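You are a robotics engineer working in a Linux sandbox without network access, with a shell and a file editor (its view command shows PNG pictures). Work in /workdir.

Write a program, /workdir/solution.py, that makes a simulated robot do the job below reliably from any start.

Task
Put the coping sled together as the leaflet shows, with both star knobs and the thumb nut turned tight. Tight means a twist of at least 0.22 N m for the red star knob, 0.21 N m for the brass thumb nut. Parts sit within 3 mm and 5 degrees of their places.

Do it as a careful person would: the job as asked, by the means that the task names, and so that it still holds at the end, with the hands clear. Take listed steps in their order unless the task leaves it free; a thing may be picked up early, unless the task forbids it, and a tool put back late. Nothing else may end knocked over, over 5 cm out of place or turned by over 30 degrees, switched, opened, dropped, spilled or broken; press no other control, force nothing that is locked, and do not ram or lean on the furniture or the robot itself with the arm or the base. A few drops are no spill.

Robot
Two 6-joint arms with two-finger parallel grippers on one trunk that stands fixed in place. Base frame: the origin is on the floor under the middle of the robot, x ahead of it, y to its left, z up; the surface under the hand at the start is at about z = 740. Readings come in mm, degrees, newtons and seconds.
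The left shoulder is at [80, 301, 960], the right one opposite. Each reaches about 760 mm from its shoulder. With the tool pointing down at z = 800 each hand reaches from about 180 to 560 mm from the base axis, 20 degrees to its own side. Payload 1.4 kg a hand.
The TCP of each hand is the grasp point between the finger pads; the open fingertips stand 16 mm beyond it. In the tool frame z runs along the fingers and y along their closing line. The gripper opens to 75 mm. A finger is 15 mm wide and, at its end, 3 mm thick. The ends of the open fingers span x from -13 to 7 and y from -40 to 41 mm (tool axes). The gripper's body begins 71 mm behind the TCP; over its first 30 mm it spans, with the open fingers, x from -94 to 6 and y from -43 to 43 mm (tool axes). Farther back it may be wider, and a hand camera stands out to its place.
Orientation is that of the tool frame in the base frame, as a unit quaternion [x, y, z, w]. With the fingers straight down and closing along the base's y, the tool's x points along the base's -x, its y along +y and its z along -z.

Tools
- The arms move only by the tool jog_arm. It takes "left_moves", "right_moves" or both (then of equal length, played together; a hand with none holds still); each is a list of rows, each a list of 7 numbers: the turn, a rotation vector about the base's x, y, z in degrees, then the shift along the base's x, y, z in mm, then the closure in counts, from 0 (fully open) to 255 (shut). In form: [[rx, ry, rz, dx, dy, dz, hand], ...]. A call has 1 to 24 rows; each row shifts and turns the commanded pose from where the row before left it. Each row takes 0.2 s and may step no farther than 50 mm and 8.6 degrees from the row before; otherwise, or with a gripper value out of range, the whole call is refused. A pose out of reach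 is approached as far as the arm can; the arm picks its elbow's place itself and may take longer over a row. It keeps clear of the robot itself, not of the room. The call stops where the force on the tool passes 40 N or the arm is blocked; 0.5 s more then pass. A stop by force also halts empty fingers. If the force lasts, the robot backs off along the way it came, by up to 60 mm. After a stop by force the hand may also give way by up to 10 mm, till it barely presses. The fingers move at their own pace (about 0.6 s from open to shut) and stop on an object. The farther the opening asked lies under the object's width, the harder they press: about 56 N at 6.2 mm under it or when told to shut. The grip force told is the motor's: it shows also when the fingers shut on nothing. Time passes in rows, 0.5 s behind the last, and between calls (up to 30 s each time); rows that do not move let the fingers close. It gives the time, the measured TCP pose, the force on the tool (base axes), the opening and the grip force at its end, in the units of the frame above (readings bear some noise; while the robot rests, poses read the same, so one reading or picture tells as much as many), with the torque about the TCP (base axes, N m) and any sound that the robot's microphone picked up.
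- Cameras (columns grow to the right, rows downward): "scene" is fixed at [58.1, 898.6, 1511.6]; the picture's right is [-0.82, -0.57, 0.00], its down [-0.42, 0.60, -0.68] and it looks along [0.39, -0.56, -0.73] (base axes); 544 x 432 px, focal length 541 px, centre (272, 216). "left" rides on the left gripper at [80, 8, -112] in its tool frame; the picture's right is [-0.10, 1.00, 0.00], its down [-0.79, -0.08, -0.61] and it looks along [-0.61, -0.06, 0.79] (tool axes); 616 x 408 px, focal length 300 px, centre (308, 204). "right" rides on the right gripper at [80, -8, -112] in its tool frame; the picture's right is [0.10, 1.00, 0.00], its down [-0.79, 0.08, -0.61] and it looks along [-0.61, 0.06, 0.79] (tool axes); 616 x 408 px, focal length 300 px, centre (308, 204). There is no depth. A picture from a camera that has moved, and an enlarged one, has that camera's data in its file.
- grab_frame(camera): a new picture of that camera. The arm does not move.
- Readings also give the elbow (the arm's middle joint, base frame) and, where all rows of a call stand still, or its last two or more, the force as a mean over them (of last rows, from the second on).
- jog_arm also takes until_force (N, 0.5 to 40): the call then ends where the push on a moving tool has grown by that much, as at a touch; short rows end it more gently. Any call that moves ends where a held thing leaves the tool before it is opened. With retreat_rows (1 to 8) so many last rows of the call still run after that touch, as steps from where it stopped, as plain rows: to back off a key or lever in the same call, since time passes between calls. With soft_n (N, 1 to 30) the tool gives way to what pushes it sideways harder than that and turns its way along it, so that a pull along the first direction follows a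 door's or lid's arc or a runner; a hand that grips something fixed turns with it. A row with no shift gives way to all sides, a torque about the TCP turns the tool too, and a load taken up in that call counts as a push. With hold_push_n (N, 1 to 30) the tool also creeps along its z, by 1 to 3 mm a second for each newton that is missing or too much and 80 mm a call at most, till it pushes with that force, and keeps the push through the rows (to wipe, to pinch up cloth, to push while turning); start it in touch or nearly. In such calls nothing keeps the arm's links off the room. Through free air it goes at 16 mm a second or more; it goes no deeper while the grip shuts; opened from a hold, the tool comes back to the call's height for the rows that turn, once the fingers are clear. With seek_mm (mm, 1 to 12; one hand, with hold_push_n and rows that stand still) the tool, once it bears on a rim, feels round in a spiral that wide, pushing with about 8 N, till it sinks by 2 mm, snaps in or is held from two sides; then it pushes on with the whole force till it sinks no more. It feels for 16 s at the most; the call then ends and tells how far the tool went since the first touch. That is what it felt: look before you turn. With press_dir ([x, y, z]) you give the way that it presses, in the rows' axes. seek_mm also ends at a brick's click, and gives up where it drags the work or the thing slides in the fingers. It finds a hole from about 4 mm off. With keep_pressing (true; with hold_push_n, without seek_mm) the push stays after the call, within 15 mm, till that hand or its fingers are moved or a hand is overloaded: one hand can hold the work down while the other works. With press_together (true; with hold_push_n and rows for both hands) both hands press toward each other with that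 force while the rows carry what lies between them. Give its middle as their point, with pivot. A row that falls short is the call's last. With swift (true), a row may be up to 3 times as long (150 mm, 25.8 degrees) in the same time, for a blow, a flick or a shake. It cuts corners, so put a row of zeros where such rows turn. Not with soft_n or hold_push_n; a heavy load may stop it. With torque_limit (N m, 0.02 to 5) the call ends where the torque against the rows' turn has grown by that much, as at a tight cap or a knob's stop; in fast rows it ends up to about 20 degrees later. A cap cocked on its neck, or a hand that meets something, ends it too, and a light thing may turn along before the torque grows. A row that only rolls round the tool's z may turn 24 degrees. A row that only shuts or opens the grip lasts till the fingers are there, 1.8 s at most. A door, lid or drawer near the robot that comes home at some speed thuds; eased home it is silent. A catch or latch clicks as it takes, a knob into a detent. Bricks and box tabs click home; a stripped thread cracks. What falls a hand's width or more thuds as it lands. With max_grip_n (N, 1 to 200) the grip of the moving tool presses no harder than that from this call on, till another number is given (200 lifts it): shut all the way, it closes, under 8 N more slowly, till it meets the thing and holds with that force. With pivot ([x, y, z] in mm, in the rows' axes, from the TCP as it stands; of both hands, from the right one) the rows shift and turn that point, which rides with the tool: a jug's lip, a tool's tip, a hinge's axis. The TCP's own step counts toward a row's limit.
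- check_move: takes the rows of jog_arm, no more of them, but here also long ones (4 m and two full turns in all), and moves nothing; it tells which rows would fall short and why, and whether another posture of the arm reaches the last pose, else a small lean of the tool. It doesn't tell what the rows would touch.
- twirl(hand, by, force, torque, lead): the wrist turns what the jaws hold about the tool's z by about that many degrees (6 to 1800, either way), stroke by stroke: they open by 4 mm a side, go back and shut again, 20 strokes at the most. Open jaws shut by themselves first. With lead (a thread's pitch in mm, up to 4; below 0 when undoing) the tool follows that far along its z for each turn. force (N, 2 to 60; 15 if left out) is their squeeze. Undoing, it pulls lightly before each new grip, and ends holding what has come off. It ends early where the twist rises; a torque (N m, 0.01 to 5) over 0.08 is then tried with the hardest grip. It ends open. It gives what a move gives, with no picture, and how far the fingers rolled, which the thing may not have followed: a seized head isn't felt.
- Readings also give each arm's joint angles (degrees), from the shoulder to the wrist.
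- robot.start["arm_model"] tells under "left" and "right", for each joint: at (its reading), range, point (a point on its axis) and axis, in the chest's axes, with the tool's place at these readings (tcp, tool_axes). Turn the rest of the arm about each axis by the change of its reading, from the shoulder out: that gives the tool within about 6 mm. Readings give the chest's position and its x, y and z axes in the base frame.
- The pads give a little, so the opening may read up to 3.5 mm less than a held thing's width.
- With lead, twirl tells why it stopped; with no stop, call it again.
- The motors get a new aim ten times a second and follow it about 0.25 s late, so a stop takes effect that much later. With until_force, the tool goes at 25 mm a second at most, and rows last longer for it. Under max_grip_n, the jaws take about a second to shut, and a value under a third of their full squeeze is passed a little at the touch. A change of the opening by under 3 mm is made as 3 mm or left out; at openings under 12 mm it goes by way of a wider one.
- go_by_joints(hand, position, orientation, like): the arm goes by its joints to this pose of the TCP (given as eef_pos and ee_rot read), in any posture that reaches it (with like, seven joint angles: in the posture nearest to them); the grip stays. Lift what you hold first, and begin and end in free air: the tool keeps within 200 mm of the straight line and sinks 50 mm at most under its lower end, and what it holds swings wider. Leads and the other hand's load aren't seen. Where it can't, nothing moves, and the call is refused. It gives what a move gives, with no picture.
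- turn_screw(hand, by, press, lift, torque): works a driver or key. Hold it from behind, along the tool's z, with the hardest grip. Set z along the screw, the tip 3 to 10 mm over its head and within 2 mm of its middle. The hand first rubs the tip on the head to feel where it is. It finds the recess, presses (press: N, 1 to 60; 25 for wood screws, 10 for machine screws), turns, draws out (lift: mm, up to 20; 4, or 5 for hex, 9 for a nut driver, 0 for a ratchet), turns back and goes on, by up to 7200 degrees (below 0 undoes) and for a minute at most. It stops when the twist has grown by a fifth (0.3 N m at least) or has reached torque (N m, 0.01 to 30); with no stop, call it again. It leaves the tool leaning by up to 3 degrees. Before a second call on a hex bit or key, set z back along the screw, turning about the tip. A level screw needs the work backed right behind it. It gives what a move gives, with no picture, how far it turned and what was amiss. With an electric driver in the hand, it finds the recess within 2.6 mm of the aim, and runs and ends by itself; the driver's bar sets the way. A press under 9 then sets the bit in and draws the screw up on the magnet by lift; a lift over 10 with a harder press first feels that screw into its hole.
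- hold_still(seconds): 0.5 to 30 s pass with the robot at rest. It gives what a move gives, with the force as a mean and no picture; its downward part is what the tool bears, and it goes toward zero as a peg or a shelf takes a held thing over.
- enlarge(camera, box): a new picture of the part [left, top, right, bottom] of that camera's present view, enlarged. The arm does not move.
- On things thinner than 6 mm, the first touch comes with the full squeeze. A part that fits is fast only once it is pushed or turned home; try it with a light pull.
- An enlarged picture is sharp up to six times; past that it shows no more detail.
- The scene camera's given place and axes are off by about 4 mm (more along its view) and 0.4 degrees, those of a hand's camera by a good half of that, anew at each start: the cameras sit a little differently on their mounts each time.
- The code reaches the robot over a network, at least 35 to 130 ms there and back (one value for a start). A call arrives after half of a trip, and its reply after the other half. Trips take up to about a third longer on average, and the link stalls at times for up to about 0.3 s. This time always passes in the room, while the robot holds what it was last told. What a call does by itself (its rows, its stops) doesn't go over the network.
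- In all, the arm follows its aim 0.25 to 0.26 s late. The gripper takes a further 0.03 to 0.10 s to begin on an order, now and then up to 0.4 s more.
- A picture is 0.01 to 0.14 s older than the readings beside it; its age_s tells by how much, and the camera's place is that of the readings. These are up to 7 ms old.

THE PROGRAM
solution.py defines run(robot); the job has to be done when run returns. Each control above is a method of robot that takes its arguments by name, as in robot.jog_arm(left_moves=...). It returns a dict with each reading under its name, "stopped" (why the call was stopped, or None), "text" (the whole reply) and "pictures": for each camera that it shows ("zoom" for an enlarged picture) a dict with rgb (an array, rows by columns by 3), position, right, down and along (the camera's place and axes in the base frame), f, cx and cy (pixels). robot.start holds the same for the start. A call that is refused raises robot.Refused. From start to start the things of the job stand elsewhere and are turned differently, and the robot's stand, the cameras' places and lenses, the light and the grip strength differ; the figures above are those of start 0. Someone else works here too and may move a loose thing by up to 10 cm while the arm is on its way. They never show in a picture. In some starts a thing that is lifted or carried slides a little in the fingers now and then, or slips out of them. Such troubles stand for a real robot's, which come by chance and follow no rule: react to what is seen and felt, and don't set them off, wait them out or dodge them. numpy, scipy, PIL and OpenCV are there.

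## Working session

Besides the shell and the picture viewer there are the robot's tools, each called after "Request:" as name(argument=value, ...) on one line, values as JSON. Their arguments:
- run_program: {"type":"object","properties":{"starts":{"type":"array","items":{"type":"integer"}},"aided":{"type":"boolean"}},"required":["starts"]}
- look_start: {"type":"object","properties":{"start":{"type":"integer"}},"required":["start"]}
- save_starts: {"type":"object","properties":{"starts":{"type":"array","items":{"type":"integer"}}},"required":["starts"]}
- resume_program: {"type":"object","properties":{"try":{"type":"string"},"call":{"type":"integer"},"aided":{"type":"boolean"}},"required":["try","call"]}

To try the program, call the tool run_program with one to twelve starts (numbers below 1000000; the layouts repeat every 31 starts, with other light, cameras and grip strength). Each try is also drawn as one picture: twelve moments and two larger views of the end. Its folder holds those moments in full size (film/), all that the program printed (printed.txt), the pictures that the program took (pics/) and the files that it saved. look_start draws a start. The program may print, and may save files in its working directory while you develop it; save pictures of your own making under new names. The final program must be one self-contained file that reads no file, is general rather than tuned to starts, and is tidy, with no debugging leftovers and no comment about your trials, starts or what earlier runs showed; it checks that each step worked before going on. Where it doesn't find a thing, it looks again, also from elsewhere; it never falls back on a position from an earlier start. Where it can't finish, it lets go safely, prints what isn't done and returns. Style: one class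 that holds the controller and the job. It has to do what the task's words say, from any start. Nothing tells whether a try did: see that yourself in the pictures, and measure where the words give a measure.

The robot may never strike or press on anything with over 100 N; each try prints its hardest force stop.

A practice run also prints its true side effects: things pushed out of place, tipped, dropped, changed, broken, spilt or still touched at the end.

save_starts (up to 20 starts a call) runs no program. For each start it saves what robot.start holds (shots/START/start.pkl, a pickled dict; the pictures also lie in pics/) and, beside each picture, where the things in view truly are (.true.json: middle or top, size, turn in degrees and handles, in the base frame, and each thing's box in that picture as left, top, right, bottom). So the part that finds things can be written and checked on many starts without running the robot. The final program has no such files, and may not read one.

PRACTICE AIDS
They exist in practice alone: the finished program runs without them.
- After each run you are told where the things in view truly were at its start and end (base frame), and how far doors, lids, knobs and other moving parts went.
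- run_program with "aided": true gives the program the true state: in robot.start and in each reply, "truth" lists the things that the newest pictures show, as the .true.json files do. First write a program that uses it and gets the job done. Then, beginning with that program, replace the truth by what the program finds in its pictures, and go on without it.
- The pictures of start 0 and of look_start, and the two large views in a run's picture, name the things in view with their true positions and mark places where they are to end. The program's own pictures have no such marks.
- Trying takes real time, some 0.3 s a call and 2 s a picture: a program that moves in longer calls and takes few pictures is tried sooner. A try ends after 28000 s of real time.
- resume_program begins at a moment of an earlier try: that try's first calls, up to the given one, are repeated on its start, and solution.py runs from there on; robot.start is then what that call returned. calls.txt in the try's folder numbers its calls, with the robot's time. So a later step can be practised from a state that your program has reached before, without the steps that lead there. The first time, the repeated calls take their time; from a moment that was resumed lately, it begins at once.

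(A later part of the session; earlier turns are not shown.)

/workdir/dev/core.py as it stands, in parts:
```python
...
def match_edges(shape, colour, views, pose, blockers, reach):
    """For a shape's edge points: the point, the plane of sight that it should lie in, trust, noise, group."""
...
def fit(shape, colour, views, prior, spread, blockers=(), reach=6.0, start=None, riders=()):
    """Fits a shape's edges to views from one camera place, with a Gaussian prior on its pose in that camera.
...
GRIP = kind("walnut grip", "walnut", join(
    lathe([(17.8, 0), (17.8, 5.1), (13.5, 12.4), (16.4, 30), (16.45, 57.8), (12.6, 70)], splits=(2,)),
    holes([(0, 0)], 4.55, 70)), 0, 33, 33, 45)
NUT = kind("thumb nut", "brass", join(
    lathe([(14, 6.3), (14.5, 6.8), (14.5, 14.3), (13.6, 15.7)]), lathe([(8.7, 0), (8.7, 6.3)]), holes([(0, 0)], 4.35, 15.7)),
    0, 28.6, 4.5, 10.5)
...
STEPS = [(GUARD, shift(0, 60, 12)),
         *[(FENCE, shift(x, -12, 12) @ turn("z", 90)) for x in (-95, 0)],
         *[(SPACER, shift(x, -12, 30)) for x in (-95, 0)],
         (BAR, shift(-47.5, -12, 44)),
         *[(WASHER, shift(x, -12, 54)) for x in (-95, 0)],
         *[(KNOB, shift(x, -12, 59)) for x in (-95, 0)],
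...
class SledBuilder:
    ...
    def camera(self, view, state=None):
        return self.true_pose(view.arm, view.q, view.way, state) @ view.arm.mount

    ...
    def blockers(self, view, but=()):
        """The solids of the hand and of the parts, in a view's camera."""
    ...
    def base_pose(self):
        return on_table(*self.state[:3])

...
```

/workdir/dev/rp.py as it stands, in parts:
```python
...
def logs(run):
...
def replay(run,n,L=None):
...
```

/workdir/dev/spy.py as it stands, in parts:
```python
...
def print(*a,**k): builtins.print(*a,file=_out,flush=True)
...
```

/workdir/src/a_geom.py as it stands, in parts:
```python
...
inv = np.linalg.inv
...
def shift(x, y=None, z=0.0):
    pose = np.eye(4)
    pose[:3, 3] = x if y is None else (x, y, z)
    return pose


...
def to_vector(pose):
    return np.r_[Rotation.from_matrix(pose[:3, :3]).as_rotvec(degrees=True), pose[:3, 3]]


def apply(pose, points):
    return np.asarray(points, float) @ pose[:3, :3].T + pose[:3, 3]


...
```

```bash
cd /workdir; cat dev/mont.py; sed -n '/^\[861/,/^\[928/p' runs/041_start10/log.txt | cut -c1-160; sed -n '/^\[876/,/^\[895/p' runs/041_start13/log.txt | cut -c1-160
```

```text
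import sys
from PIL import Image, ImageDraw
def mont(files,out='/tmp/m.png',cols=3,scale=1.0):
    ims=[Image.open(f).convert('RGB') for f in files]
    W=int(max(i.width for i in ims)*scale);H=int(max(i.height for i in ims)*scale)
    rows=(len(ims)+cols-1)//cols
    M=Image.new('RGB',(W*cols,H*rows))
    for i,(im,f) in enumerate(zip(ims,files)):
        if scale!=1: im=im.resize((int(im.width*scale),int(im.height*scale)),Image.LANCZOS)
        ImageDraw.Draw(im).text((3,3),f.split('/')[-1],fill=(255,255,0))
        M.paste(im,((i%cols)*W,(i//cols)*H))
    M.save(out)
if __name__=='__main__':
    mont(sys.argv[3:],cols=int(sys.argv[1]),scale=float(sys.argv[2]))
[861 1220s] inspect [ 0.2 -0.2 43.8 -0.3 -0.3  0.8] sh 0.96/0.97 n 86 d [ 0.2  0.  -4.2 -0.1 -0.3  0.8]
[861 1220s] check_seat True sh 0.96/0.97 n 86 d [ 0.2  0.  -4.2 -0.1 -0.3  0.8]
[861 1220s] mount star knob True
[861 1220s] choose grip r t15 c3.0
True [ [ 302. -215.  740.] 0 h 105 to [ 444. -111.  752.] -59
[865 1228s] measure_loose sh 0.98/0.98 n 124 d [-0.2 -0.1  0.1  0.2 -0.7  1.3]
[867 1230s] measure_loose sh 1.00/1.00 n 132 d [-0.2 -0.1  0.   0.7 -0.4  0.4]
[870 1234s] measure_held True w 30.4 sh 0.96/0.93 n 75 d [-0.4 -0.2 -0.  -0.6  2.1 -0.1]
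[872 1235s] measure_held False w 30.1 sh 0.08/0.18 n 7 d [ 1.  -0.2  0.1  1.2 -1.9 -1.6]
[872 1235s] take False
[874 1245s] measure_held False w 29.9 sh 0.11/0.21 n 9 d [ 1.1 -0.8  0.3  1.7 -2.  -0.8]
[879 1251s] measure_loose sh 0.06/0.09 n 8 d [-0.2  0.6 -0.   0.5 -4.2  0.5]
[881 1253s] search walnut grip [ 391. -500.  741.]
[881 1253s] put_by 
[881 1253s] choose grip r t15 c2.5
True [ [ 391. -500.  741.] 0 h 330 to [ 444. -111.  752.] 76
[884 1256s] measure_loose sh 1.00/1.00 n 124 d [ 0.1  0.2 -0.  -0.7  0.3  1.3]
[886 1258s] measure_loose sh 0.98/0.97 n 130 d [ 0.1  0.3 -0.  -0.8  0.1  0.7]
[889 1261s] measure_held True w 30.3 sh 0.96/0.97 n 73 d [ 0.3  0.5  0.  -0.2 -0.1  0.1]
[891 1263s] measure_held True w 30.3 sh 0.95/0.97 n 73 d [ 0.1  0.2  0.   0.1 -0.  -0.2]
[891 1263s] take True
[893 1266s] measure_held True w 30.3 sh 0.97/1.00 n 78 d [-0.3 -1.  -0.1 -0.   0.1 -3.9]
[895 1266s] misfit z95 [ -0.9   0.7  -0.    2.5  -0.3 -16.9] | sh 0.97/0.98 n 362 d [-0.2 -0.1  0.  -1.9 -1.8  1.3]
[898 1269s] misfit z94 [ 0.   0.1 -0.   1.4  1.6 -6.2] | sh 0.95/0.96 n 352 d [-0.1 -0.2 -0.1 -0.1  0.1 -0.1]
[901 1270s] misfit z94 [-0.2  0.1  0.   0.1  0.1 -6.1] | sh 0.97/0.96 n 364 d [-0.  -0.1 -0.  -0.1  0.3 -0. ]
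[904 1272s] misfit z94 [-0.2  0.6 -0.  -2.3  0.5 -6.2] | sh 0.98/0.97 n 354 d [ 0.  -0.1 -0.  -0.4 -0.5  0.1]
[907 1274s] misfit z94 [-0.4  0.6 -0.  -2.  -0.  -6.2] | sh 0.97/0.96 n 352 d [ 0.1 -0.1  0.1 -0.8 -0.1  0.5]
[910 1275s] misfit z94 [-0.5  0.5 -0.  -1.5 -0.6 -6.3] | sh 0.98/0.97 n 358 d [ 0.1 -0.1  0.  -0.3  0.2  0.5]
[910 1275s] aim 0.8610961959622699
[914 1278s] misfit z95 [-0.1 -0.3  0.  -0.3  0.2  7.4] | sh 0.98/0.98 n 334 d [ 0.1 -0.1  0.1  0.   0.1 -0.1]
[914 1278s] enter True
[920 1287s] lower True -0.5
[920 1287s] thread_on True
[924 1290s] inspect None sh 0.08/0.29 n 10 d [ 0.2  0.5 -8.5 -0.4 -0.2 -1.1]
[928 1293s] inspect [-0.   0.1 -2.3 -1.1  0.2  1.2] sh 0.04/0.05 n 4 d [ 0.1 -0.2 -4.9 -0.1 -0.  -0.3]
[876 1281s] inspect [-0.2  0.4 -0.4  0.1 -0.8  0.8] sh 0.84/0.84 n 87 d [-0.2  0.4 -0.4  0.1 -0.8  0.8]
[876 1281s] check_seat True sh 0.84/0.84 n 87 d [-0.2  0.4 -0.4  0.1 -0.8  0.8]
[876 1281s] mount walnut grip True
[876 1281s] choose nut r t25 c3.8
True [ [ 603. -178.  740.] -9 h 15 to [410. -19. 822.] 54
[879 1285s] measure_loose sh 0.97/1.00 n 58 d [-0.1  0.2 -3.5  0.5  0.1 -0.9]
[881 1288s] measure_loose sh 0.96/0.95 n 67 d [-0.2  0.3 -6.6  0.2  0.4 -0.4]
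[883 1291s] measure_held False w 0.0 sh 0.96/0.95 n 67 d [-0.2  0.3 -6.6  0.2  0.4 -0.4]
[885 1294s] take False
[885 1294s] choose nut r t25 c3.7
True [ [ 598. -178.  740.] -9 h 30 to [410. -19. 822.] 39
[888 1296s] measure_loose sh 0.93/0.94 n 56 d [-0.1  0.2 -1.   0.4  0.2 -0.6]
[890 1298s] measure_loose sh 0.94/0.93 n 68 d [-0.1  0.3 -2.9 -0.2 -0.1 -0.2]
[893 1301s] measure_held True w 27.0 sh 0.96/0.97 n 54 d [-0.1  0.5  0.4  0.5 -1.5 -0.5]
[895 1303s] measure_held True w 27.0 sh 0.93/0.94 n 51 d [-0.1  0.2  0.2  0.2  0.1 -0.2]
```

```bash
cd /workdir/runs/041_start10; python3 ../../dev/mont.py 3 0.7 f0870_grip.jpg f0872_grip.jpg f0874_grip.jpg f0879_grip.jpg f0924_grip.jpg ../041_start13/f0881_nut.jpg ../041_start13/f0943_nut.jpg ../041_start2/f0375_washer.jpg ../041_start2/f0635_base.jpg
```

```text
(no output)
```

View /tmp/m.png

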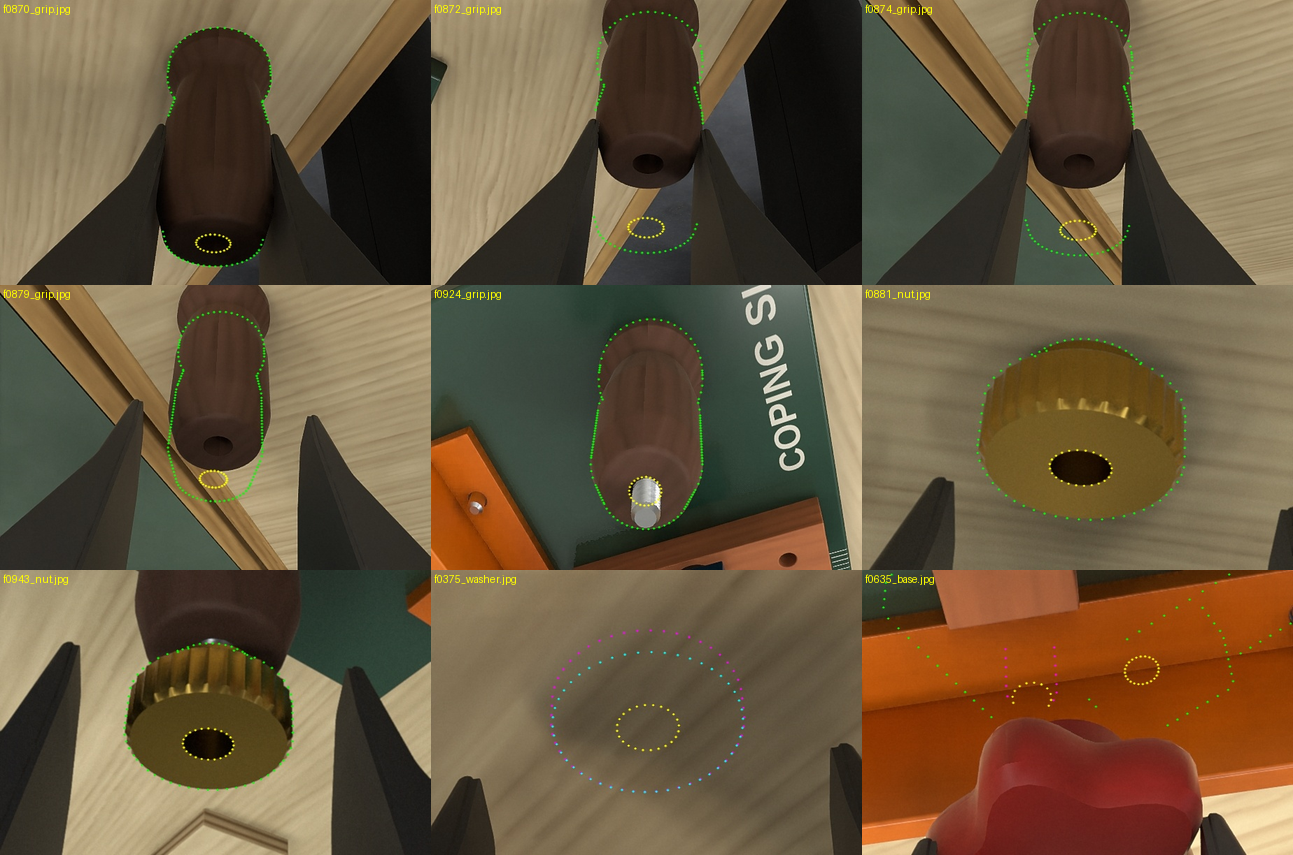

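```bash
cd /workdir; cat src/c_vis.py src/n_sight.py
```

```text
# ---------------------------------------------------------------- pictures

EDGE_SWELL = 0.15
CELL = 5.0
GRID = np.stack(np.meshgrid(np.arange(130, 950, CELL), np.arange(-620, 820, CELL), [TABLE], indexing="ij"), -1)[:, :, 0]


def read_picture(picture):
    axes = np.array([picture["right"], picture["down"], picture["along"]], float).T
    pose = shift(picture["position"])
    pose[:3, :3] = Rotation.from_matrix(axes).as_matrix()
    raw = np.asarray(picture["rgb"], np.float32)
    return Record(raw=raw, pose=pose, f=picture["f"], centre=np.array([picture["cx"], picture["cy"]]),
                  size=np.array(raw.shape[1::-1]))


def project(view, points):
    """Pixels of points given in the camera's frame."""
    return points[..., :2] / np.maximum(points[..., 2:], 1.0) * view.f + view.centre


def on_plane(view, camera, pixels, height):
    """Where the rays through pixels meet a level plane above the table; far away if they do not."""
    rays = np.c_[(pixels - view.centre) / view.f, np.ones(len(pixels))] @ camera[:3, :3].T
    return camera[:3, 3] + rays * (TABLE + height - camera[2, 3]) / np.minimum(rays[:, 2:], -1e-3)


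def in_frame(view, pixels, margin=0.0):
    return ((pixels > margin) & (pixels < view.size - margin)).all(-1)


def sample(image, pixels):
    """Bilinear values at a two-dimensional array of pixels."""
    return cv2.remap(image, (pixels - 0.5).astype(np.float32), None, cv2.INTER_LINEAR,
                     borderMode=cv2.BORDER_REPLICATE)


def hidden(points, eye, solids, grow):
    """Which points lie behind one of the solids, as seen from the eye."""
    result = np.zeros(len(points), bool)
    for body in solids:
        normals, offsets = body.planes[:, :3], body.planes[:, 3] - grow
        start = normals @ eye + offsets
        rate = (points - eye) @ normals.T
        with np.errstate(divide="ignore", invalid="ignore"):
            cross = -start / rate
        enter = np.where(rate < 0, cross, 0).max(1)
        leave = np.where(rate > 0, cross, 1).min(1).clip(max=1)
        result |= enter < leave
    return result


def contour(shape, pose, blockers=()):
    """Visible edge points of a shape, with outward normals and groups; pose and blockers in the camera's frame."""
    eye = inv(pose)[:3, 3]
    e = shape.edges
    ray = unit(eye - e[:, :3])
    facing = np.c_[(ray * e[:, 6:9]).sum(1), (ray * e[:, 9:12]).sum(1)]
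    is_rim = np.isin(e[:, 12], (FACE, HOLE))
    grazed = (e[:, 12] == WALL) & ((facing > 0) & (facing < 0.16)).any(1)
    keep = np.where(is_rim, facing[:, 0] > 0, grazed | (facing.prod(1) < 0))
    normal = unit(np.cross(e[:, 3:6], ray))
    normal *= np.where((normal * (e[:, 9:12] + e[:, 6:9] * ~is_rim[:, None])).sum(1) < 0, -1, 1)[:, None]
    points, normals, groups = [e[keep, :3]], [normal[keep]], [np.where((e[:, 12] == WALL) & ~grazed, OUTLINE, e[:, 12])[keep]]
    r = shape.rings
    towards = eye[:2] - r[:, :2]
    cosine = (r[:, 3] * r[:, 4] + (r[:, 2] - eye[2]) * r[:, 5]) / (r[:, 4] * norm(towards, axis=1) + 1e-9)
    r, towards, cosine = (a[np.abs(cosine) < 1] for a in (r, towards, cosine))
    for sign in (1, -1):
        a = np.arctan2(towards[:, 1], towards[:, 0]) + sign * np.arccos(cosine)
        radial = np.c_[np.cos(a), np.sin(a)]
        points.append(np.c_[r[:, :2] + r[:, 3:4] * radial, r[:, 2]])
        normals.append(np.c_[r[:, 4:5] * radial, r[:, 5]])
        groups.append(r[:, 6])
    points, normals, groups = np.vstack(points), np.vstack(normals), np.concatenate(groups).astype(int)
    beside = points + 0.3 * normals * (groups != HOLE)[:, None]
    keep = ~hidden(beside + (beside - eye) * (groups == OUTLINE)[:, None], eye, shape.solids, -0.1)
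    keep[keep] = ~hidden(apply(pose, points[keep]), np.zeros(3), blockers, 1.5)
    return points[keep], normals[keep], groups[keep]


def wood_colour(views):
    """The table's colour in one camera's views."""
    rgb = np.vstack([view.raw[::4, ::4].reshape(-1, 3) for view in views]) + 1
    warm, yellow = rgb[:, 0] / rgb[:, 1], rgb[:, 1] / rgb[:, 2]
    bright = rgb[:, 1] > 0.6 * np.percentile(rgb[:, 1], 90)
    return np.median(rgb[bright & (warm > 0.97) & (warm < 1.35) & (yellow > 1.12) & (yellow < 1.55)], axis=0)


def hues(rgb):
    """The redness, the yellowness and the brightness of colours given as shares of the table's colour."""
    logs = np.log(rgb + 0.04)
    return np.stack([logs[..., 0] - logs[..., 1], logs[..., 1] - logs[..., 2], logs.max(-1)], -1)


def colour_mask(names, rgb):
    """Which colours belong to one of some classes."""
    values, limits = hues(rgb), [np.array(COLOURS[name]).T for name in names.split()]
    return np.any([((values > low) & (values < high)).all(-1) for low, high in limits], axis=0)


def belonging(profiles, colour):
    """For colours sampled from inside a body to outside it: how likely each is the body's own."""
    size, half = (32, 32, 16), profiles.shape[1] // 2
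    cells = (hues(profiles) / (0.06, 0.08, 0.27) + (14, 14, 12)).astype(int)
    cells = np.ravel_multi_index(np.moveaxis(cells, -1, 0), size, mode="clip")
    named = colour_mask(colour, profiles)
    own, other = (ndimage.gaussian_filter(np.bincount(cells[:, side].ravel(), weights[:, side].ravel(),
                                                      np.prod(size)).reshape(size), 0.7).ravel()[cells]
                  for side, weights in ((slice(half - 1), 0.4 + named), (slice(half + 2, None), 1.2 - named)))
    return (own + 0.01) / (own + other + 0.02)


def find_edges(view, pixels, outward, reach, colour, outline):
    """Along each normal: the offset of the likeliest edge, and how far to trust it."""
    step = max(0.5, reach / 12)
    offsets = np.arange(-int(reach / step) - 5, int(reach / step) + 6) * step
    image = cv2.GaussianBlur(view.image, (0, 0), max(0.6, 0.8 * step))
    across = pixels[:, None] + offsets[None, :, None] * outward[:, None]
    sideways = outward[:, None, ::-1] * (1.2, -1.2)
    profile = sum(sample(image, across + k * sideways) for k in (-1, 0, 1)) / 3
    slope = norm(profile[:, 2:] - profile[:, :-2], axis=2) / (2 * step)
    low, middle, high = slope[:, 3:-5], slope[:, 4:-4], slope[:, 5:-3]
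    trust = np.minimum(middle * max(step, 1) / (0.02 + 0.05 * profile[:, 5:-5].mean(2)), 1)
    if outline.any():
        own = belonging(profile[outline], colour)
        trust[outline] *= np.clip(0.8 * (own[:, :-10] + own[:, 2:-8] - own[:, 8:-2] - own[:, 10:]), 0.04, 1)
    score = trust * middle ** 0.5 * ((middle >= low) & (middle >= high)) * np.exp(-(offsets[5:-5] / reach) ** 2)
    best = np.arange(len(pixels)), score.argmax(1)
    peak = 0.5 * (low[best] - high[best]) / np.minimum(low[best] - 2 * middle[best] + high[best], -1e-6)
    return offsets[5:-5][best[1]] + step * peak.clip(-1, 1), trust[best] * (score[best] > 0)


def match_edges(shape, colour, views, pose, blockers, reach):
    """For a shape's edge points: the point, the plane of sight that it should lie in, trust, noise, group."""
    points, normals, groups = contour(shape, pose, blockers)
    seen, matches = apply(pose, points), [np.zeros((0, 9))]
    for view in views:
        pixels = project(view, seen)
        keep = in_frame(view, pixels, 3) & (seen[:, 2] > 20) & ((groups <= FACE) | (reach < 2.5))
        if keep.any():
            scale = view.f / np.median(seen[keep, 2])
            outward, outline = unit((normals[keep] @ pose[:3, :3].T)[:, :2]), groups[keep] <= FACE
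            offset, trust = find_edges(view, pixels[keep], outward, max(2.0, reach * scale), colour, outline)
            edge = (pixels[keep] + offset[:, None] * outward - view.centre) / view.f
            noise = np.full(len(trust), np.hypot(0.35 / scale, reach / 7))
            matches.append(np.c_[points[keep], unit(np.c_[outward, -(outward * edge).sum(1)]), trust, noise, groups[keep]])
    return np.vstack(matches)


def fit(shape, colour, views, prior, spread, blockers=(), reach=6.0, start=None, riders=()):
    """Fits a shape's edges to views from one camera place, with a Gaussian prior on its pose in that camera.

    Riders are parts seated on it, whose edges count too. Gives the pose, its covariance, how many points of the
    outline agree with it, their share of the whole outline and their share of the edges that face along x.
    """
    pose, firmness = prior if start is None else start, inv(block_diag(spread, np.eye(5) * EDGE_SWELL ** 2))
    for reach in [*np.geomspace(reach, 1.0, int(np.log(reach) / 0.45) + 2), 0.8]:
        solids = {rider: moved(rider.kind.shape.solids, pose @ rider.seat) for rider in riders}
        matches = [match_edges(shape, colour, views, pose, sum(solids.values(), list(blockers)), reach)]
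        for rider in riders:
            if rider.kind.span:
                others = sum((solids[other] for other in riders if other is not rider), list(blockers))
                m = match_edges(rider.kind.shape, rider.kind.rim, views, pose @ rider.seat, others, max(reach, 1.5))
                matches.append(np.c_[apply(rider.seat, m[:, :3]), m[:, 3:6], m[:, 6], np.hypot(m[:, 7], 0.5), m[:, 8]])
        points, planes, (trust, noise, groups) = (m := np.vstack(matches))[:, :3], m[:, 3:6], m[:, 6:].T
        outline, swells, swell = 1.0 * (groups <= FACE), np.eye(5)[groups.astype(int)], np.zeros(5)
        for _ in range(3):
            miss = (apply(pose, points) * planes).sum(1) + swells @ swell
            local = planes @ pose[:3, :3]
            rates = np.c_[np.radians(np.cross(points, local)), local, swells]
            weight = trust / (1 + (miss / noise) ** 2 / 2) / (2 * noise) ** 2
            information = rates.T * weight @ rates + firmness
            pull = rates.T @ (weight * miss) + firmness @ np.r_[to_vector(inv(prior) @ pose), swell]
            step = -np.linalg.solve(information, pull)
            pose, swell = pose @ from_vector(step[:6]), swell + step[6:]
        agreeing = (np.abs(miss) < 2.5 * noise + 0.35 * (groups == FACE)) * (trust > 0.4)
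        count, lengthwise = agreeing @ outline, local[:, 0] ** 2
        share, ends = count / max(outline.sum(), 1), agreeing @ lengthwise / max(lengthwise.sum(), 1)
    return Record(pose=pose, spread=inv(information)[:6, :6], swell=swell, count=count, share=share, ends=ends)


def fit_part(kind, view, prior, spread, blockers, reach):
    """Fits a part; until nearly all of its edges agree, it is tried again from poses round the expected one."""
    best = first = fit(kind.shape, kind.rim, [view], prior, spread, blockers, reach)
    nearer = shift(-7 * unit(prior[:3, 3]))
    if kind.span:
        starts = [depth @ prior @ shift(slide, 0) for slide in (0, 5, -5, 12, -12, 20, -20)
                  for depth in (np.eye(4), nearer, inv(nearer))][1:]
    else:
        starts = [shift(step) @ prior for step in ring(4, 0, 4)]
    for start in starts:
        if first.share > 0.25 and best.share + best.ends < 1.85:
            found = fit(kind.shape, kind.rim, [view], prior, spread, blockers, 4, start)
            best = found if found.share + found.ends > best.share + best.ends + 0.04 else best
    best.share = min(best.share, best.ends + 0.3)
    return best


def fit_lying(kind, view, prior, spread, blockers, reach):
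    """Fits a loose part; the guard may lie either way round."""
    found = fit_part(kind, view, prior, spread, blockers, reach)
    if kind is GUARD and found.share + found.ends < 1.85:
        other = fit_part(kind, view, prior @ shift(0, 3.5) @ turn("z", 180), spread, blockers, reach)
        return other if other.share + other.ends > found.share + found.ends + 0.1 else found
    return found


def silhouette(view, bodies, grow=0):
    """The pixels that convex bodies cover, each given by its corners in the camera's frame."""
    mask = np.zeros(view.size[::-1], np.uint8)
    for points in bodies:
        points = points[points[:, 2] > 5]
        if len(points) > 2:
            corners = cv2.convexHull(((project(view, points).clip(-4000, 4000) - 0.5) * 8).astype(np.int32))
            cv2.fillConvexPoly(mask, corners, 1, shift=3)
    return cv2.dilate(mask, np.ones((2 * grow + 1,) * 2, np.uint8)) > 0


def plan_view(view, camera, mask, height):
    """A mask's values over the grid of the table, at a height; 0 where the view does not show the cell."""
    seen = apply(inv(camera), GRID + (0, 0, height))
    pixels = project(view, seen)
    values = sample(np.where(view.hand, 0, mask).astype(np.float32), pixels)
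    return values * (in_frame(view, pixels) & (seen[..., 2] > 20))


def match_rectangle(inner, outer, half_size, depth, yaws):
    """The score and the pose of the rectangle with the most of one plan inside its edge and of another outside."""
    reach = int(norm(half_size) / CELL) + 7
    cells = np.mgrid[-reach:reach + 1, -reach:reach + 1].transpose(1, 2, 0) * CELL
    best = (-1, None)
    for yaw in yaws:
        beyond = (np.abs(cells @ turn("z", yaw)[:2, :2]) - half_size).max(2)
        inside, around = (((beyond >= low) & (beyond < high)).astype(np.float32) for low, high in ((-depth, 0), (0, 22)))
        score = np.sqrt(cv2.filter2D(inner, -1, inside / inside.sum(), borderType=0).clip(0)
                        * cv2.filter2D(outer, -1, around / around.sum(), borderType=0).clip(0))
        i, j = np.unravel_index(score.argmax(), score.shape)
        if score[i, j] > best[0]:
            best = score[i, j], on_table(*GRID[i, j, :2], yaw)
    return best


def match_base(view, camera, against=None):
    """Matches a green rectangle on wood; all else counts against its inside, or only one colour if that is named."""
    green, wood = (1.0 * colour_mask(name, view.image) for name in ("green", "wood"))
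    inner = green - (1 - green if against is None else colour_mask(against, view.image))
    return match_rectangle(plan_view(view, camera, inner, 10), plan_view(view, camera, wood - green, 10),
                           (125, 75), 75, range(0, 180, 5))


def wood_around(view, shape, pose):
    """The share of wood in the 5 mm round a shape whose pose in the camera is given."""
    bodies = [apply(pose, body.points) for body in shape.solids]
    around = silhouette(view, bodies, int(5 * view.f / pose[2, 3]) + 2) & ~silhouette(view, bodies, 2) & ~view.hand
    return colour_mask("woody", view.image[around]).mean() if around.any() else 0.0


def cropped(view, corner, size, scale):
    return Record(f=view.f * scale, centre=(view.centre - corner) * scale, size=np.ceil(size * scale).astype(int))


def match_blobs(view, camera, kind, rests):
    """Poses, each a turn of one of the resting poses, in which a kind of part would fill a patch of its colour."""
    mask = cv2.morphologyEx((colour_mask(kind.colour, view.image) & ~view.hand).astype(np.uint8), cv2.MORPH_CLOSE,
                            np.ones((3, 3)))
    mask = cv2.morphologyEx(mask, cv2.MORPH_OPEN, np.ones((3, 3)))
    count, labels, boxes, centres = cv2.connectedComponentsWithStats(mask)
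    matches = []
    for i in np.flatnonzero(boxes[1:, 4] > 40) + 1:
        point = on_plane(view, camera, centres[i:i + 1], kind.height / 2)[0]
        per_mm = view.f / apply(inv(camera), point)[2]
        if not 0.1 < boxes[i, 4] / per_mm ** 2 / kind.area < 2.2:
            continue
        corner = boxes[i, :2] + boxes[i, 2:4] / 2 - kind.radius * 1.7 * per_mm
        scale = 70 / (kind.radius * 3.4 * per_mm)
        crop = cropped(view, corner, np.full(2, 70 / scale), scale)
        pixels = np.dstack(np.meshgrid(*[np.arange(n) + 0.5 for n in crop.size]))
        source = pixels / scale + corner
        shown = in_frame(view, source) & (sample(view.hand.astype(np.float32), source) == 0)
        blob = (sample((labels == i).astype(np.float32), source) > 0.5) & shown
        best = (0.45, None)
        for rest, period in rests:
            for yaw in np.arange(0, period or 1, 9):
                pose = on_table(*point[:2], yaw) @ rest
                for _ in range(3):
                    cover = silhouette(crop, [apply(inv(camera) @ pose, body.points) for body in kind.shape.solids])
                    seen = cover & shown
                    if not (seen & blob).any():
                        break
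                    overlap = (seen & blob).sum() / (seen | blob).sum() * min(1, 1.6 * seen.sum() / cover.sum())
                    best = max(best, (overlap, pose), key=lambda match: match[0])
                    ends = on_plane(crop, camera, np.array([pixels[seen].mean(0), pixels[blob].mean(0)]), kind.height / 2)
                    pose = shift(ends[1] - ends[0]) @ pose
        if best[1] is not None:
            matches.append(best)
    return matches

    # ------------------------------------------------------------ sight

    def look(self, arm, at=None, margin=8.0):
        """A picture from a hand's camera, enlarged round some points in that camera's frame if they are given."""
        if at is None:
            picture = self.robot.grab_frame(camera=arm.name)["pictures"][arm.name]
        else:
            lens = arm.lens
            pixels = project(lens, at).clip(0, lens.size)
            need = np.ptp(pixels, axis=0) + 2 * margin * lens.f / at[:, 2].mean()
            size = lens.size * np.clip((need / lens.size).max(), 0.2, 1)
            corner = ((pixels.min(0) + pixels.max(0) - size) / 2).clip(0, lens.size - size)
            box = [int(edge) for edge in (*corner, *(corner + size))]
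            picture = self.robot.enlarge(camera=arm.name, box=box)["pictures"]["zoom"]
        view = read_picture(picture)
        arm.q = refine(arm.root, arm.q, view.pose @ inv(arm.told_mount), 0.3)
        view.arm, view.q, view.way, view.opening = arm, arm.q, arm.way, arm.width
        return self.develop(view)

    def develop(self, view):
        """Scales a view's colours by the table's and marks what the hand hides."""
        view.image = view.raw / view.arm.wood
        view.fingers = moved(hand_solids(view.opening), inv(view.arm.mount))
        view.hand = silhouette(view, [body.points for body in view.fingers], int(view.f / 90))
        return view

    def camera(self, view, state=None):
        return self.true_pose(view.arm, view.q, view.way, state) @ view.arm.mount

    def expect(self, view, pose=None):
        """A pose (or the base's) in a view's camera, how the state moves it there, and its covariance."""
        def seen(state):
            return inv(self.camera(view, state)) @ (on_table(*state[:3]) if pose is None else pose)

        expected = seen(self.state)
        rates = self.rates(view.arm, lambda state: to_vector(inv(expected) @ seen(state)))
        joints = rates[:, view.arm.errors[:6]]
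        return expected, rates, (rates @ self.covariance @ rates.T + joints @ joints.T * 0.1 ** 2
                                 + np.diag([0.2, 0.2, 0.2, 0.7, 0.7, 0.7]) ** 2)

    def blockers(self, view, but=()):
        """The solids of the hand and of the parts, in a view's camera."""
        to_camera, bodies = inv(self.camera(view)), list(view.fingers)
        for part in self.parts:
            if part not in but and (part is view.arm.held or part.pose is not None):
                pose = part.in_camera if part is view.arm.held else to_camera @ self.place_of(part)
                bodies += moved(part.kind.shape.solids, pose)
        return bodies

    def place_of(self, part):
        return self.base_pose() @ part.seat if part.mounted else part.pose

    def base_pose(self):
        return on_table(*self.state[:3])

    def fit_base(self, views, start=None):
        """Fits the base and corrects the state by it; gives its pose by this camera, or None."""
        expected, rates, spread = self.expect(views[0])
        reach = 12.0 if start is not None else np.clip(3 * np.sqrt(np.trace(spread[3:, 3:])), 4, 15)
        mounted = [part for part in self.parts if part.mounted]
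        found = fit(BASE, "green shade", views, expected, spread, self.blockers(views[0], mounted), reach, start, mounted)
        if found.share < 0.6 or found.count < 25:
            return None
        self.update(rates, to_vector(inv(expected) @ found.pose), spread, found.spread)
        return self.camera(views[0]) @ found.pose

    def measure_base(self, views, anywhere=False):
        """Fits the base where it was, else a little way off, else wherever the first view shows it."""
        found, covariance = self.fit_base(views), self.covariance.copy()
        if found is None:
            self.doubt_base(12, 6)
            found = self.fit_base(views)
        if found is None and anywhere:
            camera = self.camera(views[0])
            start = match_base(views[0], camera, "wood")[1]
            self.doubt_base(80, 30)
            found = self.fit_base(views, inv(camera) @ start @ turn("z", 180 * (abs(wrap(yaw_of(start) - self.state[2])) > 90)))
        if found is None:
            self.covariance = covariance
        return found

    def calibrate_mount(self, arm):
        """Finds where the camera sits from how the open fingers look."""
        view = self.look(arm, apply(inv(arm.told_mount), [(0, y, z) for y in (-45, 45) for z in (-15, 15)]))
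        found = fit(OPEN_FINGERS, "dark", [view], inv(arm.told_mount), np.diag([0.1, 0.1, 0.1, 3, 3, 3]) ** 2, (), 6)
        if found.share > 0.7:
            arm.mount = inv(found.pose)

    def find_base(self, views):
        """Finds the base in survey views, and with it the errors of both arms."""
        matches = sorted(((*match_base(view, self.camera(view)), view) for view in views), key=lambda m: -m[0])
        matches = [(inv(self.camera(view)) @ pose, view) for score, pose, view in matches if score > 0.3]
        if not matches:
            return False
        pose = self.camera(matches[0][1]) @ matches[0][0]
        self.state[:3] = *pose[:2, 3], yaw_of(pose)
        self.doubt_base(60, 10)
        used, covariance = [], self.covariance
        for start, view in matches:
            expected, _, spread = self.expect(view)
            start = start @ turn("z", 180 * (abs(yaw_of(inv(expected) @ start)) > 90))
            known = np.trace(spread[3:, 3:]) < 25
            if known or norm(gap(expected, start)[3:]) < 130:
                if self.fit_base([view], None if known else start) is not None:
                    used.append(view)
        if self.lettering(used, 180) > self.lettering(used, 0):
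            self.state[2] += 180
        self.covariance = covariance
        used = [view for view in used if self.fit_base([view]) is not None]
        return all(any(view.arm is arm for view in used) for arm in self.arms.values())

    def doubt_base(self, shifted, turned):
        """Allows for the base having moved by about so much."""
        self.covariance[:3, :3] += np.diag([shifted, shifted, turned]) ** 2

    def lettering(self, views, yaw):
        """How patchy the base looks where its name is printed, were it turned by that yaw."""
        values = []
        for view in views:
            pixels = project(view, apply(inv(self.camera(view)) @ self.base_pose() @ turn("z", yaw), LETTERING))
            shown = in_frame(view, pixels) & (sample(view.hand.astype(np.float32), pixels) == 0)
            steps = np.abs(np.diff(np.log(sample(view.image, pixels)[..., 0] + 0.04), axis=1))
            values += list(steps[shown[:, 1:] & shown[:, :-1]])
        return np.mean(values) if values else 0.0
```

```bash
cd /workdir; cat src/p_survey.py src/q_grasp.py | head -120; cat dev/vv.py dev/ed.py
```

```text
    # ------------------------------------------------------------ finding things

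    def survey(self, stations):
        """Takes pictures of the table from stations given as swing, reach, height, yaw and tilt."""
        views = []
        for arm in sorted(self.arms.values(), key=lambda arm: arm.parked):
            side = SIDE[arm.name]
            self.fingers(arm, 75)
            for swing, reach, height, yaw, tilt in stations:
                point = apply(arm.root @ turn("z", side * swing), (reach, 0, 0))
                goal = self.solve(arm, tool_pose((*point[:2], TABLE + height), side * yaw, tilt))
                if goal is not None and self.travel(arm, goal):
                    views.append(self.look(arm))
                    if arm.mount is arm.told_mount:
                        self.calibrate_mount(arm)
        return views

    def viewpoints(self, point, away):
        """Arms and joint angles, the easiest first, from which a camera has a point in free view that far away."""
        points, found = self.obstacles(), []
        for arm in [arm for arm in self.arms.values() if arm.held] or self.arms.values():
            for yaw, tilt in product(range(0, 360, 20), (5, 20, 35)):
                pose = tool_pose(point, yaw, tilt) @ shift(-apply(arm.mount, (0, -0.3 * away, 0.95 * away)))
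                cost = TILTS[5] * tilt / 30 + 2 * arm.parked + self.effort(arm, pose, pose, 75, points, 8)
                if cost < np.inf and self.clearance(arm, self.solve(arm, pose), 75, points) > 15:
                    found.append(Record(cost=cost, arm=arm, yaw=yaw, angles=self.solve(arm, pose)))
        chosen = []
        for candidate in sorted(found, key=lambda candidate: candidate.cost):
            if all(abs(wrap(candidate.yaw - other.yaw)) > 45 for other in chosen):
                chosen.append(candidate)
        return chosen

    def views_of(self, point, away):
        """Pictures of a point from one side after another, by the hand that holds something if there is one."""
        for viewpoint in self.viewpoints(point, away)[:4]:
            if not viewpoint.arm.held:
                viewpoint.arm.closure = 0
            if self.travel(viewpoint.arm, viewpoint.angles):
                yield self.look(viewpoint.arm)

    def search_base(self):
        """Looks for the base round the place where it was; tells whether it was found."""
        return any(self.measure_base([view], anywhere=True) is not None
                   for view in self.views_of(self.base_pose()[:3, 3], 340))

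    def search(self, part):
        """Looks for a part round the place where it was, from several sides; tells whether it was found."""
        if not any(part in self.notice(view) for view in self.views_of(part.pose[:3, 3], 290)):
            part.pose = None
        return part.pose is not None

    def map_table(self, views):
        """Finds the table's top and the leaflet that stands on it."""
        wood, white = (np.max([plan_view(view, self.camera(view), colour_mask(name, view.image), 0) for view in views], 0)
                       for name in ("wood", "white"))
        score, pose = match_rectangle(white * (1 - wood), wood, (210, 96), 25, range(-178, 0, 2))
        if score > 0.3:
            self.fixtures["leaflet"] = pose @ shift(0, -96, 0), LEAFLET_SKIN
        labels, _ = ndimage.label(ndimage.binary_opening(wood > 0.5, iterations=2))
        top = labels == np.bincount(labels[labels > 0]).argmax()
        self.table = ConvexHull(GRID[top][:, :2]).equations

    def inside_table(self, points):
        """How far some points stay from the table's edge."""
        return -(np.atleast_2d(points)[:, :2] @ self.table[:, :2].T + self.table[:, 2]).max()

    def sightings(self, view, kinds=KINDS):
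        """The loose parts that a view seems to show, each with a measure of how sure that is."""
        camera, seen = self.camera(view), []
        built = [apply(inv(camera) @ self.place_of(part), body.points)
                 for part in self.parts if part.mounted for body in part.kind.shape.solids]
        view.hand = view.hand | silhouette(view, built, 5)
        for kind in kinds:
            for overlap, pose in match_blobs(view, camera, kind, [(shift(0, 0, PEG_HEIGHT * (kind is WASHER)), kind.period)]):
                beyond_base = (np.abs(apply(inv(self.base_pose()), pose[:3, 3])[:2]) - (125, 75)).max()
                steep = unit(camera[:3, 3] - pose[:3, 3])[2] > 0.3
                if not steep or beyond_base < 0 or self.inside_table(pose[:3, 3]) < 0 or self.behind_leaflet(pose[:3, 3]):
                    continue
                found = fit_lying(kind, view, inv(camera) @ pose, np.diag([1, 1, 8, 5, 5, 3.0]) ** 2, view.fingers, 5)
                sure = overlap * found.share * wood_around(view, kind.shape, found.pose)
                if sure > 0.15:
                    seen.append(Record(kind=kind, pose=levelled(camera @ found.pose), level=pose[2, 3] - TABLE, sure=sure,
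                                       weight=(sure / found.pose[2, 3]) ** 2))
        return seen

    def behind_leaflet(self, point):
        if "leaflet" not in self.fixtures:
            return False
        x, y, _ = apply(inv(self.fixtures["leaflet"][0]), point)
        return abs(x) < 210 and y > 0

    def find_parts(self, views):
        """Gives each loose part the place where most views show one of its kind."""
        seen = sorted((s for view in views for s in self.sightings(view)), key=lambda s: -s.weight)
        groups = []
        for s in seen:
            group = next((g for g in groups if g[0].kind is s.kind and apart(g[0].pose, s.pose) < 28), None)
            groups.append([s]) if group is None else group.append(s)
        loose = [part for part in self.parts if not part.mounted]
        for part in loose:
            part.pose = None
        for group in sorted(groups, key=lambda g: -sum(s.sure ** 2 for s in g)):
            kind, pose = group[0].kind, group[0].pose.copy()
            pose[:3, 3] = np.average([s.pose[:3, 3] for s in group], 0, [s.weight for s in group])
            part = next((part for part in loose if part.kind is kind and part.pose is None), None)
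            others = self.obstacles(fixed=False)
            if part and distance(others, moved(kind.shape.solids, pose)) > -2:
                part.pose, part.level = pose, group[0].level

    def find_board(self):
        """The peg board lies under the two washers."""
        poses = [part.pose for part in self.parts if part.kind is WASHER and part.pose is not None]
        if "board" not in self.fixtures and len(poses) == 2 and abs(apart(*poses) - 60) < 15:
            a, b = (pose[:2, 3] for pose in poses)
            self.fixtures["board"] = on_table(*(a + b) / 2, np.degrees(np.arctan2(*(b - a)[::-1]))), BOARD_SKIN

    # ------------------------------------------------------------ choosing grasps

    def effort(self, arm, pose, start, opening, points, bound=np.inf):
import os;os.system('python3 /workdir/dev/build.py >/dev/null; true') if 0 else None
import glob
exec(''.join(open(f).read() for f in sorted(glob.glob('/workdir/src/[a-z]_*.py'))))
import pickle,json,time
from PIL import Image
from data import *
def load(path):
    d=json.load(open(path+'.json'));d['rgb']=np.array(Image.open(path+'.png').convert('RGB'));return nview(d)
def woodof(im):
    c=im.reshape(-1,3)[::7]+1;a=c[:,0]/c[:,1];b=c[:,1]/c[:,2];m=(a>1.0)&(a<1.35)&(b>1.12)&(b<1.55)&(c[:,1]>90)
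    return np.median(c[m],0)
def nview(pic,wood=None):
    v=read_picture(pic);v.image=v.raw/(woodof(v.raw) if wood is None else wood).astype(np.float32);return v
def draw(view,shape,pose,k=1,blockers=(),im=None):
    if im is None: im=cv2.resize(view.raw.astype(np.uint8),None,fx=k,fy=k,interpolation=cv2.INTER_CUBIC)
    P,N,G=contour(shape,pose,blockers)
    for u,g in zip(project(view,apply(pose,P))*k,G):
        if abs(u).max()<1e4: cv2.circle(im,(int((u[0]-.5)*16),int((u[1]-.5)*16)),14,[(0,255,0),(0,255,255),(255,255,0),(255,0,255),(0,0,255)][g],-1,cv2.LINE_AA,4)
    return im
def save(ims,cols=3,f='/tmp/m.png',k=1):
    H=max(i.shape[0] for i in ims);W=max(i.shape[1] for i in ims)
    M=np.zeros((H*((len(ims)+cols-1)//cols),W*cols,3),np.uint8)
    for i,im in enumerate(ims): M[i//cols*H:i//cols*H+im.shape[0],i%cols*W:i%cols*W+im.shape[1]]=im
    if k!=1: M=cv2.resize(M,None,fx=k,fy=k,interpolation=cv2.INTER_AREA)
    cv2.imwrite(f,M[...,::-1])
def tune(items,make,p0,sig,colour,rounds=4,reach=1.5,spread=(2,2,2,5,5,5)):
    """items: [views,pose,blockers,(extra)]; make(p,item)->shape. Fits shape numbers with the poses free."""
    p=np.array(p0,float);sig=np.array(sig,float);S=np.diag(np.array(spread,float)**2)
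    from scipy.spatial import cKDTree
    for r in range(rounds):
        H=np.diag(1/sig**2);g=(p-p0)/sig**2;ms=[];cache={}
        for it in items:
            views,pose,bl=it[:3];key=it[3] if len(it)>3 else 0
            if key not in cache: cache[key]=[make(p+d,key) for d in np.vstack([p*0,np.eye(len(p))*.02])]
            sh=cache[key];f=fit(sh[0],colour,views,pose,S,bl,reach if r else max(reach,3));it[1]=pose=f.pose
            P,N,G=contour(sh[0],pose,bl);D=[]
            for s2 in sh[1:]:
                P2=contour(s2,pose,bl)[0];d,i=cKDTree(P2).query(P);D.append(((P2[i]-P)*N).sum(1)/.02*(d<.2))
            D=np.array(D).T;J=[];R=[];W=[]
            for v in views:
                X=apply(pose,P);u=project(v,X);ok=in_frame(v,u,3)
                if not ok.any(): continue
                sc=v.f/X[ok,2];n=unit((N[ok]@pose[:3,:3].T)[:,:2]);o,t=find_edges(v,u[ok],n,max(2,reach*np.median(sc)),colour,G[ok]<=1)
                nz=np.hypot(.35/sc,.12);R.append(-o/sc);W.append(t/(1+(o/sc/nz)**2/2)/(2*nz)**2);J.append(np.c_[D[ok],np.radians(np.cross(P[ok],N[ok])),N[ok]])
            if not J: continue
            J=np.vstack(J);R=np.concatenate(R);W=np.concatenate(W);n=len(p);A=J.T*W@J;b=J.T@(W*R);A[n:,n:]+=inv(S)
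            K=A[:n,n:]@inv(A[n:,n:]);H+=A[:n,:n]-K@A[n:,:n];g+=b[:n]-K@b[n:];ms.append(np.median(abs(R)))
        p=p-np.linalg.solve(H,g).clip(-1.5,1.5)
    print('p',p,'\nsd',np.sqrt(np.diag(inv(H))),'med %.3f'%np.median(ms))
    return p
def offline(s):
    T,log,M,_=survey(s)
    R=Record(start=pickle.load(open(f'/workdir/shots/{s}/start.pkl','rb')));S=SledBuilder(R);V=[]
    for e in log:
        v=read_picture(e['pic']);a=v.arm=S.arms[e['h']];v.q=refine(a.root,e['q'],v.pose@inv(a.told_mount),.3);v.way=e['way'];v.opening=e['width'];v.tag=e['tag'];V.append(v)
    for a in S.arms.values():
        a.wood=wood_colour([v for v in V if v.arm is a]);z=[v for v in V if v.arm is a and v.tag=='fingers'][0]
        S.look=lambda *k:S.develop(z);S.calibrate_mount(a);assert a.mount is not a.told_mount
    V=[S.develop(v) for v in V if v.tag=='survey']
    import lay
    TT={(t['name'],tuple(t['centre'])):t for t in lay.truth(s)+T}
    if s==0: TT[1]=dict(name='brass thumb nut',centre=[677,-15,748],yaw=57)
    if s==13: TT[1]=dict(name='black spacer',centre=[438,-311,747],yaw=57)
    return S,V,list(TT.values())
def sub(p,a,b,n=1):
    p='/workdir/'+p;s=open(p).read();assert a in s,(p,a);open(p,'w').write(s.replace(a,b) if n==0 else s.replace(a,b,n))
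def cut(p,a,b,new):
    p='/workdir/'+p;s=open(p).read();i=s.index(a);j=s.index(b,i+1) if b else len(s);open(p,'w').write(s[:i]+new+s[j:])
```

```bash
cd /workdir; cat > dev/x.py <<'E'
from rp import *
for run,n,kind,h in (('041_start13',943,NUT,7.7),('041_start10',924,GRIP,0)):
    L=logs(run);print(L[n]['file'])
    if not L[n]['file']: continue
    S,v=replay(run,n,L)
    seat=[s for k,s in STEPS if k is kind][0];part=[p for p in S.parts if p.kind is kind][0]
    seated=inv(S.camera(v))@S.base_pose()@seat@shift(0,0,h)
    spread=np.diag([0.7,0.7,30,0.7,0.7,2])**2
    bl=S.blockers(v,[part])
    f=fit(kind.shape,kind.rim,[v],seated,spread,bl,4)
    print(f.share,f.ends,f.count,f.swell,to_vector(inv(seated)@f.pose).round(1))
    m=match_edges(kind.shape,kind.rim,[v],f.pose,bl,.8)
    print(len(m),np.c_[m[:,6],(apply(f.pose,m[:,:3])*m[:,3:6]).sum(1),m[:,8]].round(2)[::6].T)
E
dev/py dev/x.py; grep -n -B3 -A3 "^\[943" runs/041_start13/log.txt | cut -c1-200
```

```text
/workdir/runs/041_start13/pics/1004_zoom.png
0.9295774647887324 0.9226010400519808 66.0 [0.02 0.   0.01 0.   0.  ] [-0.3  0.1  3.3  0.6 -0.9  1.5]
96 [[ 1.    1.    1.    1.    1.    1.    1.    1.    1.    1.    1.    1.    1.    1.    1.    1.  ]
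 [ 0.28  0.26  0.24  0.25  0.27  0.17  0.24  0.2   0.05  0.17 -0.07 -0.11 -0.08 -0.15  0.3   0.28]
 [ 0.    0.    0.    0.    0.    0.    0.    0.    0.    0.    2.    2.    2.    2.    0.    0.  ]]
/workdir/runs/041_start10/pics/979_zoom.png
0.3697478991596639 0.4980824526728377 44.0 [-0.   0.   0.1  0.   0. ] [-0.2 -0.4 -8.2  0.3 -0.2 -1.3]
143 [[ 1.    1.    1.    1.    1.    1.    1.    1.    1.    1.    1.    1.    0.1   1.    1.    1.    1.    1.    1.    1.    1.    1.    1.    1.  ]
 [-0.22 -0.32 -0.07 -0.17 -0.26 -0.32 -0.23 -0.3  -0.09 -0.02 -0.35  0.08 -0.05 -0.32 -0.31 -0.33 -0.33  0.04  0.08 -0.08 -0.13 -0.12 -0.12 -0.33]
 [ 0.    0.    0.    0.    0.    0.    0.    0.    0.    0.    0.    2.    2.    2.    2.    0.    0.    0.    0.    0.    0.    0.    0.    0.  ]]
357-[930 1345s] stroke False h 8.7 from 504 to 295 w 28.1: 0.08/0.06 0.01/0.00 -0.00/0.03 0.02/0.08
358-[933 1346s] inspect [0.4 0.3 0.1 1.  0.2 8.3] sh 0.96/0.98 n 67 d [ 0.4  0.3  0.1  1.   0.2 -0.4]
359-[940 1368s] stroke False h 8.3 from 504 to 295 w 27.9: 0.08/0.06 0.06/0.06 0.04/0.05 0.04/0.06
360:[943 1370s] inspect None sh 0.08/0.27 n 6 d [  0.1   0.4 -10.5   1.    0.3  -0.6]
361-[948 1376s] inspect [-0.1  0.3  3.5  0.1 -0.3  6.8] sh 0.96/0.95 n 68 d [-0.1  0.2  3.7 -0.5 -0.4 -4.7]
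362-[948 1376s] review [-0.11  0.25  3.46  0.07 -0.33  6.77]
363-[948 1376s] plan_strokes ('right', 15, 504.0, 294.0, 3.8)
```

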